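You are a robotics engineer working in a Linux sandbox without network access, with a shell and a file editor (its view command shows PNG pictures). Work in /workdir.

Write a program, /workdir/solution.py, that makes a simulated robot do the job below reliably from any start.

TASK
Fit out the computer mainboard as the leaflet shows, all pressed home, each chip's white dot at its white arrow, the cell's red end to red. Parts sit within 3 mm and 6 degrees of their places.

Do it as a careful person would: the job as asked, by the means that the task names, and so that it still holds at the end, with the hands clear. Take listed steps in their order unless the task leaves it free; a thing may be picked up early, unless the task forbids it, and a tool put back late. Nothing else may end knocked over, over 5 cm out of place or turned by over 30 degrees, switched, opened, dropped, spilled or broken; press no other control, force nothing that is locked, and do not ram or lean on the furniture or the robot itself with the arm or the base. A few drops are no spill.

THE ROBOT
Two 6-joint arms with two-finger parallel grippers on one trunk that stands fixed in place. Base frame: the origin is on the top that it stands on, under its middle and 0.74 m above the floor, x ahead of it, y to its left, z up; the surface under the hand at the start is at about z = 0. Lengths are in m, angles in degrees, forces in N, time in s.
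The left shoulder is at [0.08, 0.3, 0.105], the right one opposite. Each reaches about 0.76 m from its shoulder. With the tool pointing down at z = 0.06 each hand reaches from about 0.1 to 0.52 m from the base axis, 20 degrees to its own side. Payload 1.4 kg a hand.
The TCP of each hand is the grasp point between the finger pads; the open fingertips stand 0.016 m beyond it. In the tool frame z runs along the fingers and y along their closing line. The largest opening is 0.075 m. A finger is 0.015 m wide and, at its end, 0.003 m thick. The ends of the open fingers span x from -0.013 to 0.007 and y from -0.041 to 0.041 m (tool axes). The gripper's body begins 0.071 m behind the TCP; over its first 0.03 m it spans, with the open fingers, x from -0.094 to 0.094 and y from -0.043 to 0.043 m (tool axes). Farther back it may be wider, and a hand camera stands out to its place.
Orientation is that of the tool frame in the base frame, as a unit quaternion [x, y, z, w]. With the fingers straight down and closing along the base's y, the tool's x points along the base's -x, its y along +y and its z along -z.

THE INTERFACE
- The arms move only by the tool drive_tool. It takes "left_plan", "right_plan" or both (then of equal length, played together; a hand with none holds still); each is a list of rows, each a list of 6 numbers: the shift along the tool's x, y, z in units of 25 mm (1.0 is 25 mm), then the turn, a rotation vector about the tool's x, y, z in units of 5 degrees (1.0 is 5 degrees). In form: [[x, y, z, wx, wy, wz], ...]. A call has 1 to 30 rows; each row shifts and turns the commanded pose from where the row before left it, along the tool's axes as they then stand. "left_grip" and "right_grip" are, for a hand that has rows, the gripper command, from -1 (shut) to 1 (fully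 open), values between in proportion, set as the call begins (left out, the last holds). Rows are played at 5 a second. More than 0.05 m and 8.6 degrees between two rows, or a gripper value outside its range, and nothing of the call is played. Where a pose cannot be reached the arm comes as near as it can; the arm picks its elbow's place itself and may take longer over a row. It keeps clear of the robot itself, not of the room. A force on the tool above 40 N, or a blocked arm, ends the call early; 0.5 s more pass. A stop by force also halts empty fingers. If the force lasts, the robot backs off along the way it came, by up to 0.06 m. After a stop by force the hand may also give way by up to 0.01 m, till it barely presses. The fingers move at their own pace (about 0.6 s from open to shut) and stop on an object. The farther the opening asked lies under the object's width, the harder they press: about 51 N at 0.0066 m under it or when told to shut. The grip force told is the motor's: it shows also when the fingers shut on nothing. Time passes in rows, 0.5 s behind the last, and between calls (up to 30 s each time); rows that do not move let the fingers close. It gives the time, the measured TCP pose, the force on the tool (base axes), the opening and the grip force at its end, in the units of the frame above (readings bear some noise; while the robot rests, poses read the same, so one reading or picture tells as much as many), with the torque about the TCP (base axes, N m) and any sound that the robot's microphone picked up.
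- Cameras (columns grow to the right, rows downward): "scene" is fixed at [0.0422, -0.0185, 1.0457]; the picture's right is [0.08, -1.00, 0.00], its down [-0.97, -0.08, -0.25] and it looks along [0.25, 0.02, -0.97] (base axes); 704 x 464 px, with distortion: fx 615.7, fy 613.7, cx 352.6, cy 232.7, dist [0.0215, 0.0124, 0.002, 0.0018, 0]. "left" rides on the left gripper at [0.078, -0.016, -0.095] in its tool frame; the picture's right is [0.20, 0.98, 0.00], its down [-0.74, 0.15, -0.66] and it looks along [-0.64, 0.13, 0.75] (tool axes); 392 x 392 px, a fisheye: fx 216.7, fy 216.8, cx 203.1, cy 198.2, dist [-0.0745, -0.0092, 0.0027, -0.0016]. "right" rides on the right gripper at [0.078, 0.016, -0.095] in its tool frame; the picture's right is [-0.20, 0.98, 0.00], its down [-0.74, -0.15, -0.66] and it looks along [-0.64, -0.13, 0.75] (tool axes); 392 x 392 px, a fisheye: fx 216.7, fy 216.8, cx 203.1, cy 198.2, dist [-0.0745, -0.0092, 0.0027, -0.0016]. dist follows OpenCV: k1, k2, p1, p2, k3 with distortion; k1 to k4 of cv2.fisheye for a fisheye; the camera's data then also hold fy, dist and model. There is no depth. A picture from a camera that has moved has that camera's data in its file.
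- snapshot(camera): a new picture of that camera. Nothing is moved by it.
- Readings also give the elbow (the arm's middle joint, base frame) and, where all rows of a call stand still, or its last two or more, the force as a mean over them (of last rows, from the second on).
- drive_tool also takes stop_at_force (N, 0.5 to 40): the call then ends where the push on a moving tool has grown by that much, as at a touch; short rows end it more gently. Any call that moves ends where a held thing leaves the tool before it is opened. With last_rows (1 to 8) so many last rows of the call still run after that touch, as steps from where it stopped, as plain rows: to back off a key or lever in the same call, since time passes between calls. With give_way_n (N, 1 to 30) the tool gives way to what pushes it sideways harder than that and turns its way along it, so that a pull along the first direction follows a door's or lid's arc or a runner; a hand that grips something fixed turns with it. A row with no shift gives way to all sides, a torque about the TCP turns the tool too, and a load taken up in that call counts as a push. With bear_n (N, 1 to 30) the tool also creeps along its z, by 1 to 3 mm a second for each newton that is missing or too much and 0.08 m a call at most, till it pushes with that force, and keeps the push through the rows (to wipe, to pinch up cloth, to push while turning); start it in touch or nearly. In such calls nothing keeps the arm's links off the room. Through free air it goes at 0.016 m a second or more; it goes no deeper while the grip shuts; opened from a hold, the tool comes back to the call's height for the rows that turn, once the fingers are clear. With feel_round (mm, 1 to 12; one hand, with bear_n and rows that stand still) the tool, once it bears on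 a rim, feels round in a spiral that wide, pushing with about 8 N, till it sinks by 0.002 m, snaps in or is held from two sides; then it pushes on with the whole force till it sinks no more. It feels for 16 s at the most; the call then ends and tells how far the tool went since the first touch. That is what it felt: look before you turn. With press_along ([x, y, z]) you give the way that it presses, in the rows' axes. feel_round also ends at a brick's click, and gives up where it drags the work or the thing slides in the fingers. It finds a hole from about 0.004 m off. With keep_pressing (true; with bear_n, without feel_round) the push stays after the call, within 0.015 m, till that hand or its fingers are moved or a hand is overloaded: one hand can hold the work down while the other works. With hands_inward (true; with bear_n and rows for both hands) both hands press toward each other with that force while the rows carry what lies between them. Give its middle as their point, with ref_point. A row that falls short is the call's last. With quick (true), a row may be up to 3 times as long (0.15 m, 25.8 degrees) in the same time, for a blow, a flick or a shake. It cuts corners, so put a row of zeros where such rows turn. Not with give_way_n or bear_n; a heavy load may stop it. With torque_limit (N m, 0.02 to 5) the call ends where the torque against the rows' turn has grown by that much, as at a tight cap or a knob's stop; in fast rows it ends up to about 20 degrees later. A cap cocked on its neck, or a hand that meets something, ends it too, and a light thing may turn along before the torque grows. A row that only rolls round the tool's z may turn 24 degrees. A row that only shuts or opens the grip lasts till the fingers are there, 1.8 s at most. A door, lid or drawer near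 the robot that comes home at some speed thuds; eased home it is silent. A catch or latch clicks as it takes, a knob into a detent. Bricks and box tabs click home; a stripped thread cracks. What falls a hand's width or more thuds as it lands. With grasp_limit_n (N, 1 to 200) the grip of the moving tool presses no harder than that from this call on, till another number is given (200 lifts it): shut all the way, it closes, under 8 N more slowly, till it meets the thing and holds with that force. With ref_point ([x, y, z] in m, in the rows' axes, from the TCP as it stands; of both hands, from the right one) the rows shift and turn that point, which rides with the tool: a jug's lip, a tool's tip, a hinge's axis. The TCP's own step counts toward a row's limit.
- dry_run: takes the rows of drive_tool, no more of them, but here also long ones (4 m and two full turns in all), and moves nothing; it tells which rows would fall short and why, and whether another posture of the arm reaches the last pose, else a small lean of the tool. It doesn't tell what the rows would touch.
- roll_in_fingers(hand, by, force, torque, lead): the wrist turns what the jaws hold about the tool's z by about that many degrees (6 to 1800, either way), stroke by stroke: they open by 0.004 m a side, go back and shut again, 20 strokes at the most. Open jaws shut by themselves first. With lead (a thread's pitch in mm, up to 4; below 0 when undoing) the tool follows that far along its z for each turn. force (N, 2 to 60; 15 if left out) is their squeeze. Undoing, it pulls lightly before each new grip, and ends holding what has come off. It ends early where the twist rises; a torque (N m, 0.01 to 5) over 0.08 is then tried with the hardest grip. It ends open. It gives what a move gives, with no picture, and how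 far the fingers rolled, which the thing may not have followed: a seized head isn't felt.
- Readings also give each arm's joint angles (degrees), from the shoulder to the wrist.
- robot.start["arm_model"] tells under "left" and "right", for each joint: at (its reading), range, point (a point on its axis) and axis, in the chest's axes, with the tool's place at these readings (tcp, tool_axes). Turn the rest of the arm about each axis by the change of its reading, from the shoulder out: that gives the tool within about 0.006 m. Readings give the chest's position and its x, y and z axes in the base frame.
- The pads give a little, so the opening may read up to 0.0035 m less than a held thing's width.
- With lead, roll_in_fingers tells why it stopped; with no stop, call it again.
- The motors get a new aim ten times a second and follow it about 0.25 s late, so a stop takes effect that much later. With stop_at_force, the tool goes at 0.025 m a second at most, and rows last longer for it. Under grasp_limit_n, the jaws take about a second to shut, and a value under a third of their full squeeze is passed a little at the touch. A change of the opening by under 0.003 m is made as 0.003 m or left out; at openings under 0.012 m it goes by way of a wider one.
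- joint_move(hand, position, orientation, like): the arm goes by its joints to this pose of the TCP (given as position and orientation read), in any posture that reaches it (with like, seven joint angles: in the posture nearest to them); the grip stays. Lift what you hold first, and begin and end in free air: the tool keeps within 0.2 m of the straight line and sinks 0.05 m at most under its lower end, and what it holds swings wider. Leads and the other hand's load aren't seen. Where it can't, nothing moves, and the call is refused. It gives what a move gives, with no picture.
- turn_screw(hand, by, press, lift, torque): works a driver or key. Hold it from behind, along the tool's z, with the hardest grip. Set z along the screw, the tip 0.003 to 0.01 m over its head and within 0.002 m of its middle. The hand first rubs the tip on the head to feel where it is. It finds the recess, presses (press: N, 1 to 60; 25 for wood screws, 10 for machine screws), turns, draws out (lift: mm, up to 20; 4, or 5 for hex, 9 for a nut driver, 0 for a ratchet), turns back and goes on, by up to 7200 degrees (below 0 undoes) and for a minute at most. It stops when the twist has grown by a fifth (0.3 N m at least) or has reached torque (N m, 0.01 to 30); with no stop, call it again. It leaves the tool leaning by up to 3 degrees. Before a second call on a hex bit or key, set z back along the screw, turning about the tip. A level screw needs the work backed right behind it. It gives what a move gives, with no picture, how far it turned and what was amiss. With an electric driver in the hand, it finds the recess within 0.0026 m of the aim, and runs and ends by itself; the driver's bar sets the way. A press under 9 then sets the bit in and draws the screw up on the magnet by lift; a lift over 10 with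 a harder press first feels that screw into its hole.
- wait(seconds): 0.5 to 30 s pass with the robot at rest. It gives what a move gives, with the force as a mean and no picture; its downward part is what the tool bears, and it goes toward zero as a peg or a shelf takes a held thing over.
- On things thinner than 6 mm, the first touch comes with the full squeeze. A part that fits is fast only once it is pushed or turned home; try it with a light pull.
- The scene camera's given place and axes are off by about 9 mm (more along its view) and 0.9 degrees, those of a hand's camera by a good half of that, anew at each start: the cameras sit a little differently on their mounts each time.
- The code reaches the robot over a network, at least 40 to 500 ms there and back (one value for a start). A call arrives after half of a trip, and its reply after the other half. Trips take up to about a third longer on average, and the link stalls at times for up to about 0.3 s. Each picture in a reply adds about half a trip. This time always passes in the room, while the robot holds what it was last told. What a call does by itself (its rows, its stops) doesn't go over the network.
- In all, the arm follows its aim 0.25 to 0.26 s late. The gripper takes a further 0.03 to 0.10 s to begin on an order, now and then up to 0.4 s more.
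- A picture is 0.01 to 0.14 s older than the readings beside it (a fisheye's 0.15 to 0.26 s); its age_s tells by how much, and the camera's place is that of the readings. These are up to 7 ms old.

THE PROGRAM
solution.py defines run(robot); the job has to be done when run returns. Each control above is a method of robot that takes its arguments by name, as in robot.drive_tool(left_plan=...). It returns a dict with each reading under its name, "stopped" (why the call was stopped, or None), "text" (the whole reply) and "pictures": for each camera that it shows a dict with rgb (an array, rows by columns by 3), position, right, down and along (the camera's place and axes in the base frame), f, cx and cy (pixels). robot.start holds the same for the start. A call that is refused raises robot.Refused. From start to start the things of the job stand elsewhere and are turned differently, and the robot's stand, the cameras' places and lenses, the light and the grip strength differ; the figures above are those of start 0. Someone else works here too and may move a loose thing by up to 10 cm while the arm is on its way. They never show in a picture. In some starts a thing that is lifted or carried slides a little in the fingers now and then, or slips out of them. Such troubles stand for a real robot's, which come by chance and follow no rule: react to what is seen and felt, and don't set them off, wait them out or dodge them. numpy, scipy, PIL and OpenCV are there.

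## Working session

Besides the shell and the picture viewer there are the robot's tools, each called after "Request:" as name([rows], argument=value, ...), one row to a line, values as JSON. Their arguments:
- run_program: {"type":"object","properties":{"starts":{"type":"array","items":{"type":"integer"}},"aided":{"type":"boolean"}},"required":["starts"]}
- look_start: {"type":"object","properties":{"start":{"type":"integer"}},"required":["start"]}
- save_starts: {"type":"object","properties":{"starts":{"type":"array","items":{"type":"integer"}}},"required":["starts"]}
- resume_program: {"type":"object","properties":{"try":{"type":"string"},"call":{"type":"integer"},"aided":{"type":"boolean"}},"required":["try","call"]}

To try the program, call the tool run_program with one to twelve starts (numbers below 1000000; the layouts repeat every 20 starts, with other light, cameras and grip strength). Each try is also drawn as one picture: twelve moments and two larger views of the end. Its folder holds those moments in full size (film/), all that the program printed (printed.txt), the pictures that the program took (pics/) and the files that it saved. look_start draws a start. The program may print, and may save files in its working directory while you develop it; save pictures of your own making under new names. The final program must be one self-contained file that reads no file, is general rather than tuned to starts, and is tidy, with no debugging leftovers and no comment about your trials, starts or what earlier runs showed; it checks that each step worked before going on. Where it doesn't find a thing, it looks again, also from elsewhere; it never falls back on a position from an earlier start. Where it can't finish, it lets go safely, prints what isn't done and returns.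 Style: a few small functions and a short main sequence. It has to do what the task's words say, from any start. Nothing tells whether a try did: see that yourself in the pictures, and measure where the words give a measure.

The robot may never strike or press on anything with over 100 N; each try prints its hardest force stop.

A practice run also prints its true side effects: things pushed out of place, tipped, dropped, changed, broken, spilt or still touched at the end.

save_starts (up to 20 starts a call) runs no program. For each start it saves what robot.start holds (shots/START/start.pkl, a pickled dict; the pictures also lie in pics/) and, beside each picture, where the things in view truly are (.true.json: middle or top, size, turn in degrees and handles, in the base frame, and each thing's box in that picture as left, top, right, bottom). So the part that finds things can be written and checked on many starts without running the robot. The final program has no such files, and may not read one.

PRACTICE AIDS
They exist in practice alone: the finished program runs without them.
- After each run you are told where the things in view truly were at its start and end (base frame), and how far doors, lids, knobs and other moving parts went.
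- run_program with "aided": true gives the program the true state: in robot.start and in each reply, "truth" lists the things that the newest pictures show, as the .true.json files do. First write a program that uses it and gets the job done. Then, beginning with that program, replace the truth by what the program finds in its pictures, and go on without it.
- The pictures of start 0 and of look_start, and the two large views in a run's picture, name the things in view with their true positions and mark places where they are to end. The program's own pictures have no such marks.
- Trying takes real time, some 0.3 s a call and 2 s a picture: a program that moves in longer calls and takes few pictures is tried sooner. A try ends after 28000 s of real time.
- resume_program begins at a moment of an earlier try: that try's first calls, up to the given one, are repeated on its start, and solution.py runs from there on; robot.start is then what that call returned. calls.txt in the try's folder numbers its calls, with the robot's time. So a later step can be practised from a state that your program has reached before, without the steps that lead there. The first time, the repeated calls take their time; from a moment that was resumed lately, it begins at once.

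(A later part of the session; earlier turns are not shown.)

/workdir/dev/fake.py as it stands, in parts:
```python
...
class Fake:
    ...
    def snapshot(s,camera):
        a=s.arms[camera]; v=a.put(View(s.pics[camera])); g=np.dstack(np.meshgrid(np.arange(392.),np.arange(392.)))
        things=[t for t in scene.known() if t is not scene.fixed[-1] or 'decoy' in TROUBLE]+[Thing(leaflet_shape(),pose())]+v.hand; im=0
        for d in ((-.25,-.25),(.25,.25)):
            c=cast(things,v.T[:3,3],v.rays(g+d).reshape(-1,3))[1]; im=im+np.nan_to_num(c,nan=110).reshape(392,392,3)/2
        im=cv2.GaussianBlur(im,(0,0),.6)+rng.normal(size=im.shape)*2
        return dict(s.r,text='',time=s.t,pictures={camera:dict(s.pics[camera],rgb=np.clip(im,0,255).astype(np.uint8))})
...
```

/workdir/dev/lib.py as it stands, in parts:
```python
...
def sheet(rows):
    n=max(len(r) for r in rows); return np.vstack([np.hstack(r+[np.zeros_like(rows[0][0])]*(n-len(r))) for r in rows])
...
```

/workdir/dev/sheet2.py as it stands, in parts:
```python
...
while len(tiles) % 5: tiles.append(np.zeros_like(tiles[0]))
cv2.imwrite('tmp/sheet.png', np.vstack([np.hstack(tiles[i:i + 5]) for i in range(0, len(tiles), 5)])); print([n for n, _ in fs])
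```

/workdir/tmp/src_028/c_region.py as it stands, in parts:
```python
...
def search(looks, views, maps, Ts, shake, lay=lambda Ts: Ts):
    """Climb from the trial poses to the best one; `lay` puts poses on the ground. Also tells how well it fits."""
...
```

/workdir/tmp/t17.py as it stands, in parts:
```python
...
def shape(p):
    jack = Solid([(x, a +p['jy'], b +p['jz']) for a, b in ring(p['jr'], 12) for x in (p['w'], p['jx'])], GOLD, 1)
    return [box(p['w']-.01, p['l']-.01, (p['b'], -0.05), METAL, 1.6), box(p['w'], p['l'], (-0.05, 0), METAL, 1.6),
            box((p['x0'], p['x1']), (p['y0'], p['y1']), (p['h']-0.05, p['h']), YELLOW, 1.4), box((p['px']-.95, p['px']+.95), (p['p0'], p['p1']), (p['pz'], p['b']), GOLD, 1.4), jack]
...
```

```bash
cd /workdir && python - <<'E'
import cv2,glob,numpy as np,re
fs=sorted(glob.glob('runs/029_start415/pics/*.png'),key=lambda f:int(f.split('/')[-1].split('_')[0]))[-3:]
ims=[cv2.resize(cv2.imread(f),(600,600),interpolation=cv2.INTER_CUBIC) for f in fs]
for im,f in zip(ims,fs): cv2.putText(im,f.split('/')[-1],(5,20),0,0.6,(0,255,255),2)
film=cv2.imread('runs/029_start415/film.png')[600:]
film=cv2.resize(film,(1800,int(film.shape[0]*1800/film.shape[1])),interpolation=cv2.INTER_CUBIC)
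cv2.imwrite('tmp/sheet.png',np.vstack([np.hstack(ims),film]))
rows=[]
for f in sorted(glob.glob('runs/0[12][0-9]_*/trace.txt')):
    if int(f[5:8])<18: continue
    v=[float(m[1]) for l in open(f) for m in [re.search(r'  dot video chip (-?[\d.]+)$',l)] if m]
    if len(v)>=3: rows.append(v[:3]); 
    if v and min(v)<1: print(f[5:-10],v)
R=np.array(rows); print(len(R),R.mean(0),R.std(0),R.min(0))
E
```

```text
018_start88 [0.2, 0.5, 2.5]
019_start137 [0.1, 0.7, 0.7]
019_start91 [0.4, 2.4, 3.4]
020_start148 [-0.2, -0.3, -0.8]
020_start159 [0.1, 2.5, 4.7]
022_start214 [1.0, 0.9, 0.9]
023_start120 [0.7, 1.1, 2.5]
023_start137 [0.7, 1.0, -0.5]
023_start226 [0.3, 1.8, 1.0]
024_start241 [0.7, 1.6, 2.6]
024_start257 [-0.6, 0.8, 0.8]
027_start334 [0.8, 1.3, 1.4]
027_start339 [0.7, 1.8, 2.7]
027_start341 [0.9, 2.3, 2.8]
69 [2.75362319 4.5057971  5.68550725] [1.70732265 2.26970496 2.72041532] [-0.6 -0.3 -0.8]
```

View /workdir/tmp/sheet.png

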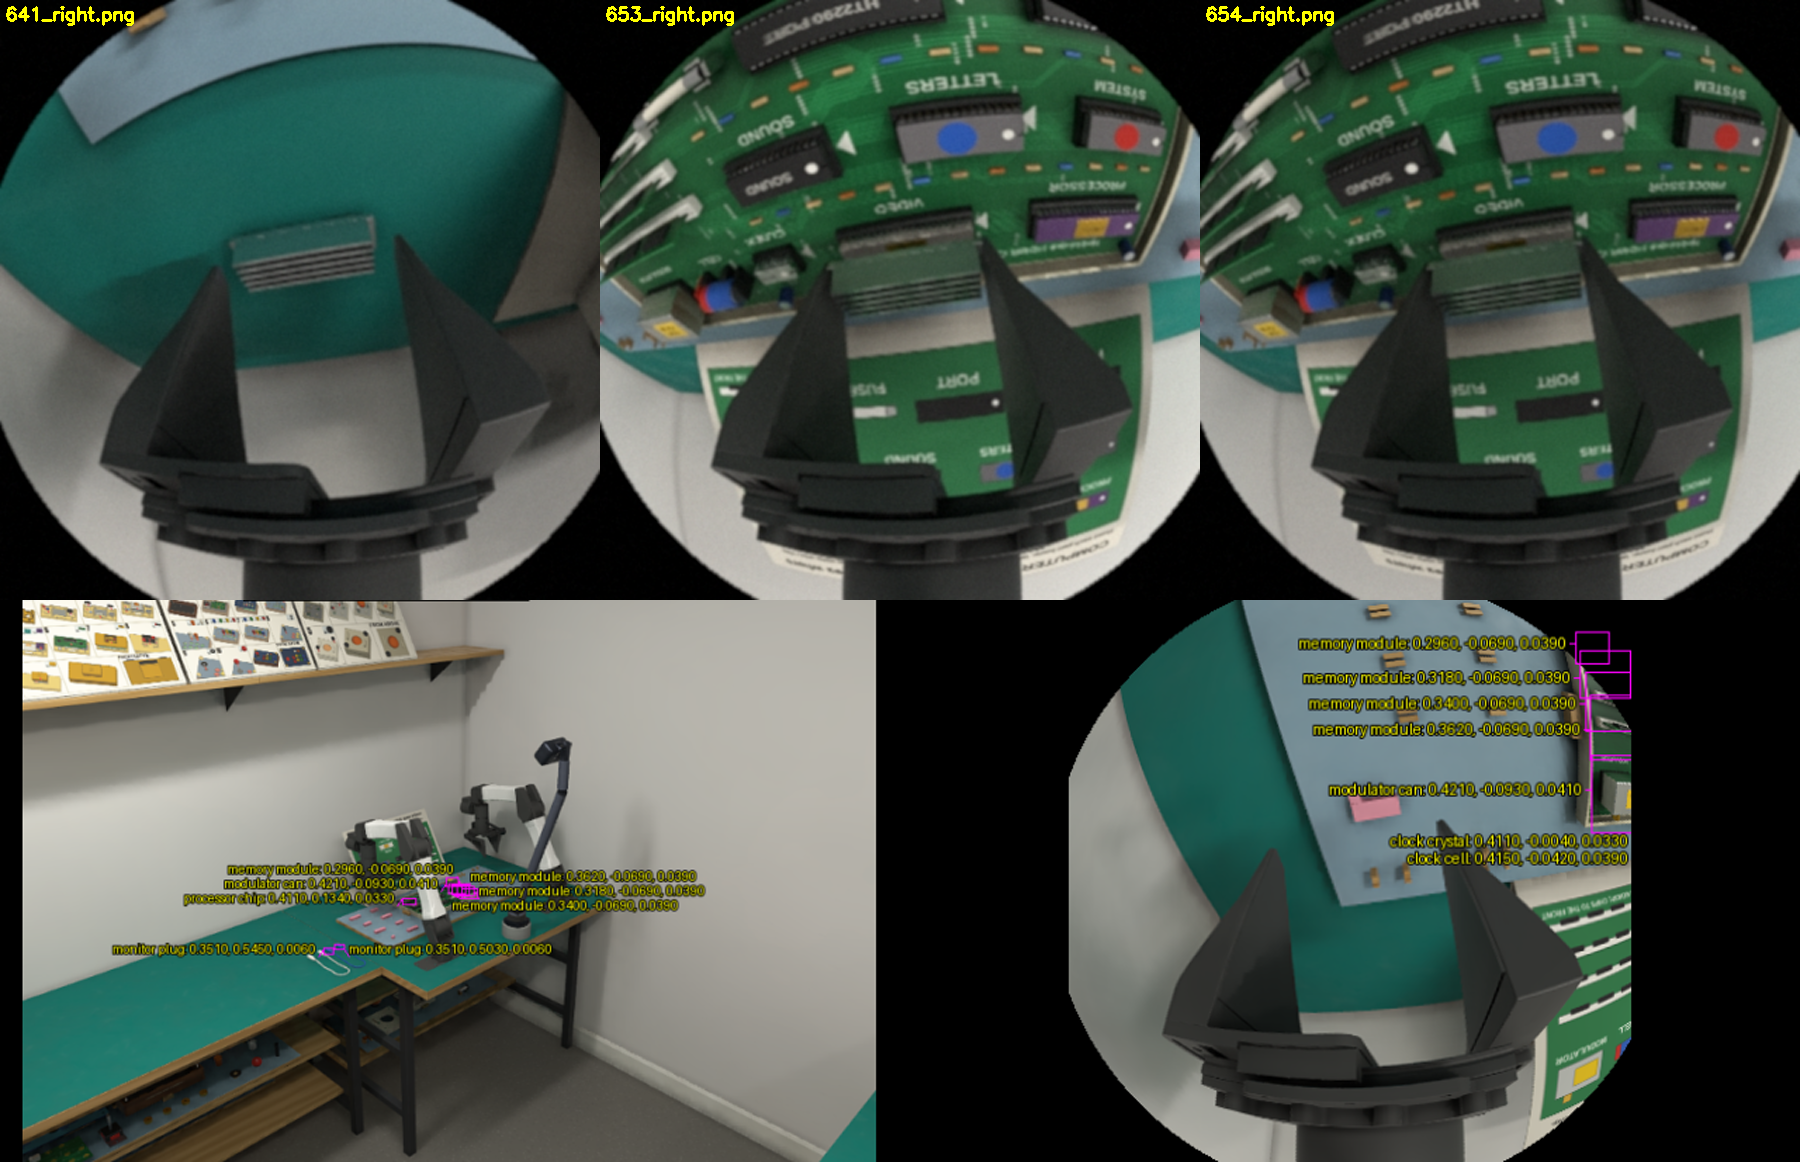

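```bash
cd /workdir && tail -2 runs/029_start415/calls.txt && cat > solution.py <<'E'
def run(robot):
    reply = robot.snapshot(camera='scene')
    truth = reply['truth']
    things = truth if isinstance(truth, list) else [t for v in truth.values() for t in (v['things'] if isinstance(v, dict) else v)]
    for t in things:
        if t['name'] in ('heat sink', 'ceramic fuse', 'video chip'):
            print(t['name'], t.get('centre'), t.get('yaw'), t.get('tilt'))
E
```

```text
624 873.0 s drive_tool
625 877.3 s drive_tool
```

Request:
resume_program(try="029_start415", call=625, aided=true)

```text
start 415: the program ran to its end; ended at 877 s after 1 calls; force stops 0; side effects: none; picture: runs/030_start415/film.png
truly, at the start (base frame, m): processor chip middle [0.393, 0.258, 0.024], turned -90.0 degrees; video chip middle [0.323, 0.346, 0.024], turned -90.0 degrees; clock crystal middle [0.253, 0.346, 0.024], turned -90.0 degrees; red-spot program chip middle [0.323, 0.258, 0.024], turned -90.0 degrees; blue-spot program chip middle [0.393, 0.346, 0.024], turned -90.0 degrees; sound chip middle [0.463, 0.258, 0.024], turned -90.0 degrees; port chip middle [0.463, 0.346, 0.024], turned -90.0 degrees; port chip middle [0.253, 0.258, 0.024], turned 90.0 degrees; clock cell middle [0.477, -0.209, 0.027], turned -90.0 degrees; ceramic fuse middle [0.482, -0.294, 0.026], turned -90.0 degrees; modulator can middle [0.337, -0.373, 0.009], turned 116.0 degrees; memory module middle [0.243, -0.229, 0.024], turned -90.0 degrees; memory module middle [0.282, -0.229, 0.024], turned -90.0 degrees; memory module middle [0.321, -0.229, 0.024], turned -90.0 degrees; memory module middle [0.36, -0.229, 0.024], turned -90.0 degrees; heat sink middle [0.532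, -0.248, 0.009], turned -102.0 degrees
truly, at the end (base frame, m): processor chip middle [0.411, 0.134, 0.033], turned -90.0 degrees; video chip middle [0.411, 0.056, 0.033], turned -90.0 degrees; clock crystal middle [0.411, -0.004, 0.033], turned -91.0 degrees; red-spot program chip middle [0.363, 0.142, 0.033], turned -91.0 degrees; blue-spot program chip middle [0.363, 0.082, 0.033], turned -91.0 degrees; sound chip middle [0.363, 0.022, 0.033], turned -90.0 degrees; port chip middle [0.315, 0.134, 0.033], turned -90.0 degrees; port chip middle [0.315, 0.056, 0.033], turned -90.0 degrees; clock cell middle [0.415, -0.042, 0.039], turned -90.0 degrees; modulator can middle [0.421, -0.093, 0.041], turned -90.0 degrees; memory module middle [0.318, -0.069, 0.039], turned -90.0 degrees; memory module middle [0.362, -0.069, 0.039], turned -90.0 degrees; memory module middle [0.34, -0.069, 0.039], turned -90.0 degrees; memory module middle [0.296, -0.069, 0.039], turned -90.0 degrees; monitor plug middle [0.351, 0.503, 0.006], turned -90.0 degrees; monitor plug middle [0.351, 0.545, 0.006], turned -90.0 degrees
video chip [0.411, 0.056, 0.033] -90.0 0
ceramic fuse [0.313, 0.003, 0.038] -90.0 10
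heat sink [0.411, 0.056, 0.043] -89.0 0
```

```bash
cd /workdir && cp tmp/solution_028.py solution.py && cmp solution.py runs/029_start419/solution.py && echo restored; ls -d runs/03*; ls runs/030*/pics | tail -3
```

```text
restored
runs/030_start415
680_scene.json
680_scene.png
```

```bash
cd /workdir && cp runs/030_start415/solution.py solution.py 2>/dev/null && head -3 solution.py; F=tmp/solution_028.py; sed -n 1,6p $F; grep -nE "#|\"\"\"" $F | grep -iE "trial|layout|earlier|debug|todo|\bruns?\b|\bstarts?\b|tuned|practice" | cut -c1-170; echo ---; grep -nE "Refused|print\(|open\(|except " $F | cut -c1-170; awk 'length>140' $F | wc -l; python -m pyflakes $F 2>&1 | head
```

```text
def run(robot):
    reply = robot.snapshot(camera='scene')
    truth = reply['truth']
"""Fits out the mainboard: finds board and parts with the hand cameras, sets each part in and presses it home.

Lengths are in mm and angles in degrees. Poses are 4 x 4 matrices in the board's frame: origin on the table
under the board's middle, x to the back, y to the left, z up.
"""
from collections import namedtuple
416:    """The best of the trial steps after some rounds of crossing and shaking the best ones."""
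599:    """Climb from the trial poses to the best one; `lay` puts poses on the ground. Also tells how well it fits."""
---
864:            except self.robot.Refused as refusal:
928:        except Stopped as stop:
1569:    except Trouble:
1603:    except Trouble as trouble:
1604:        print(f'{subject}: {trouble}')
1632:    print('Not fitted: ' + ', '.join(missing) if missing else 'All parts are fitted.')
0
python3.13: No module named pyflakes
```

Request:
resume_program(try="029_start412", call=170, aided=true)

```text
start 412: the program ran to its end; ended at 255 s after 1 calls; force stops 0; side effects: none; picture: runs/031_start412/film.png
truly, at the start (base frame, m): processor chip middle [0.393, 0.308, 0.024], turned -90.0 degrees; video chip middle [0.323, 0.396, 0.024], turned -90.0 degrees; clock crystal middle [0.253, 0.396, 0.024], turned -90.0 degrees; red-spot program chip middle [0.323, 0.308, 0.024], turned -90.0 degrees; blue-spot program chip middle [0.393, 0.396, 0.024], turned -90.0 degrees; sound chip middle [0.463, 0.308, 0.024], turned -90.0 degrees; port chip middle [0.463, 0.396, 0.024], turned -90.0 degrees; port chip middle [0.253, 0.308, 0.024], turned 90.0 degrees; clock cell middle [0.477, -0.159, 0.027], turned -90.0 degrees; ceramic fuse middle [0.482, -0.244, 0.026], turned -90.0 degrees; modulator can middle [0.188, -0.053, 0.009], turned -166.0 degrees; memory module middle [0.243, -0.179, 0.024], turned -90.0 degrees; memory module middle [0.282, -0.179, 0.024], turned -90.0 degrees; memory module middle [0.321, -0.179, 0.024], turned -90.0 degrees; memory module middle [0.36, -0.179, 0.024], turned -90.0 degrees; heat sink middle [0.358, -0.303, 0.017], turned 47.0 degrees
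truly, at the end (base frame, m): processor chip middle [0.411, 0.184, 0.033], turned -90.0 degrees; video chip middle [0.411, 0.106, 0.033], turned -90.0 degrees; clock crystal middle [0.411, 0.046, 0.033], turned -90.0 degrees; red-spot program chip middle [0.363, 0.192, 0.033], turned -90.0 degrees; blue-spot program chip middle [0.393, 0.396, 0.024], turned -90.0 degrees; sound chip middle [0.463, 0.308, 0.024], turned -90.0 degrees; port chip middle [0.463, 0.396, 0.024], turned -90.0 degrees; port chip middle [0.253, 0.308, 0.024], turned 90.0 degrees; clock cell middle [0.477, -0.159, 0.027], turned -90.0 degrees; ceramic fuse middle [0.482, -0.244, 0.026], turned -90.0 degrees; modulator can middle [0.188, -0.053, 0.009], turned -166.0 degrees; memory module middle [0.243, -0.179, 0.024], turned -90.0 degrees; memory module middle [0.282, -0.179, 0.024], turned -90.0 degrees; memory module middle [0.321, -0.179, 0.024], turned -90.0 degrees; memory module middle [0.36, -0.179, 0.024], turned -90.0 degrees; heat sink middle [0.358, -0.303, 0.017], turned 47.0 degrees
video chip [0.411, 0.106, 0.033] -90.0 0
ceramic fuse [0.482, -0.244, 0.026] -90.0 11
heat sink [0.358, -0.303, 0.017] 47.0 19
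```

```bash
cd /workdir && cp tmp/solution_028.py solution.py && cmp solution.py runs/029_start419/solution.py && cmp solution.py runs/028_start400/solution.py && python -c "import solution; print('final file in place', callable(solution.run))"
```

```text
final file in place True
```

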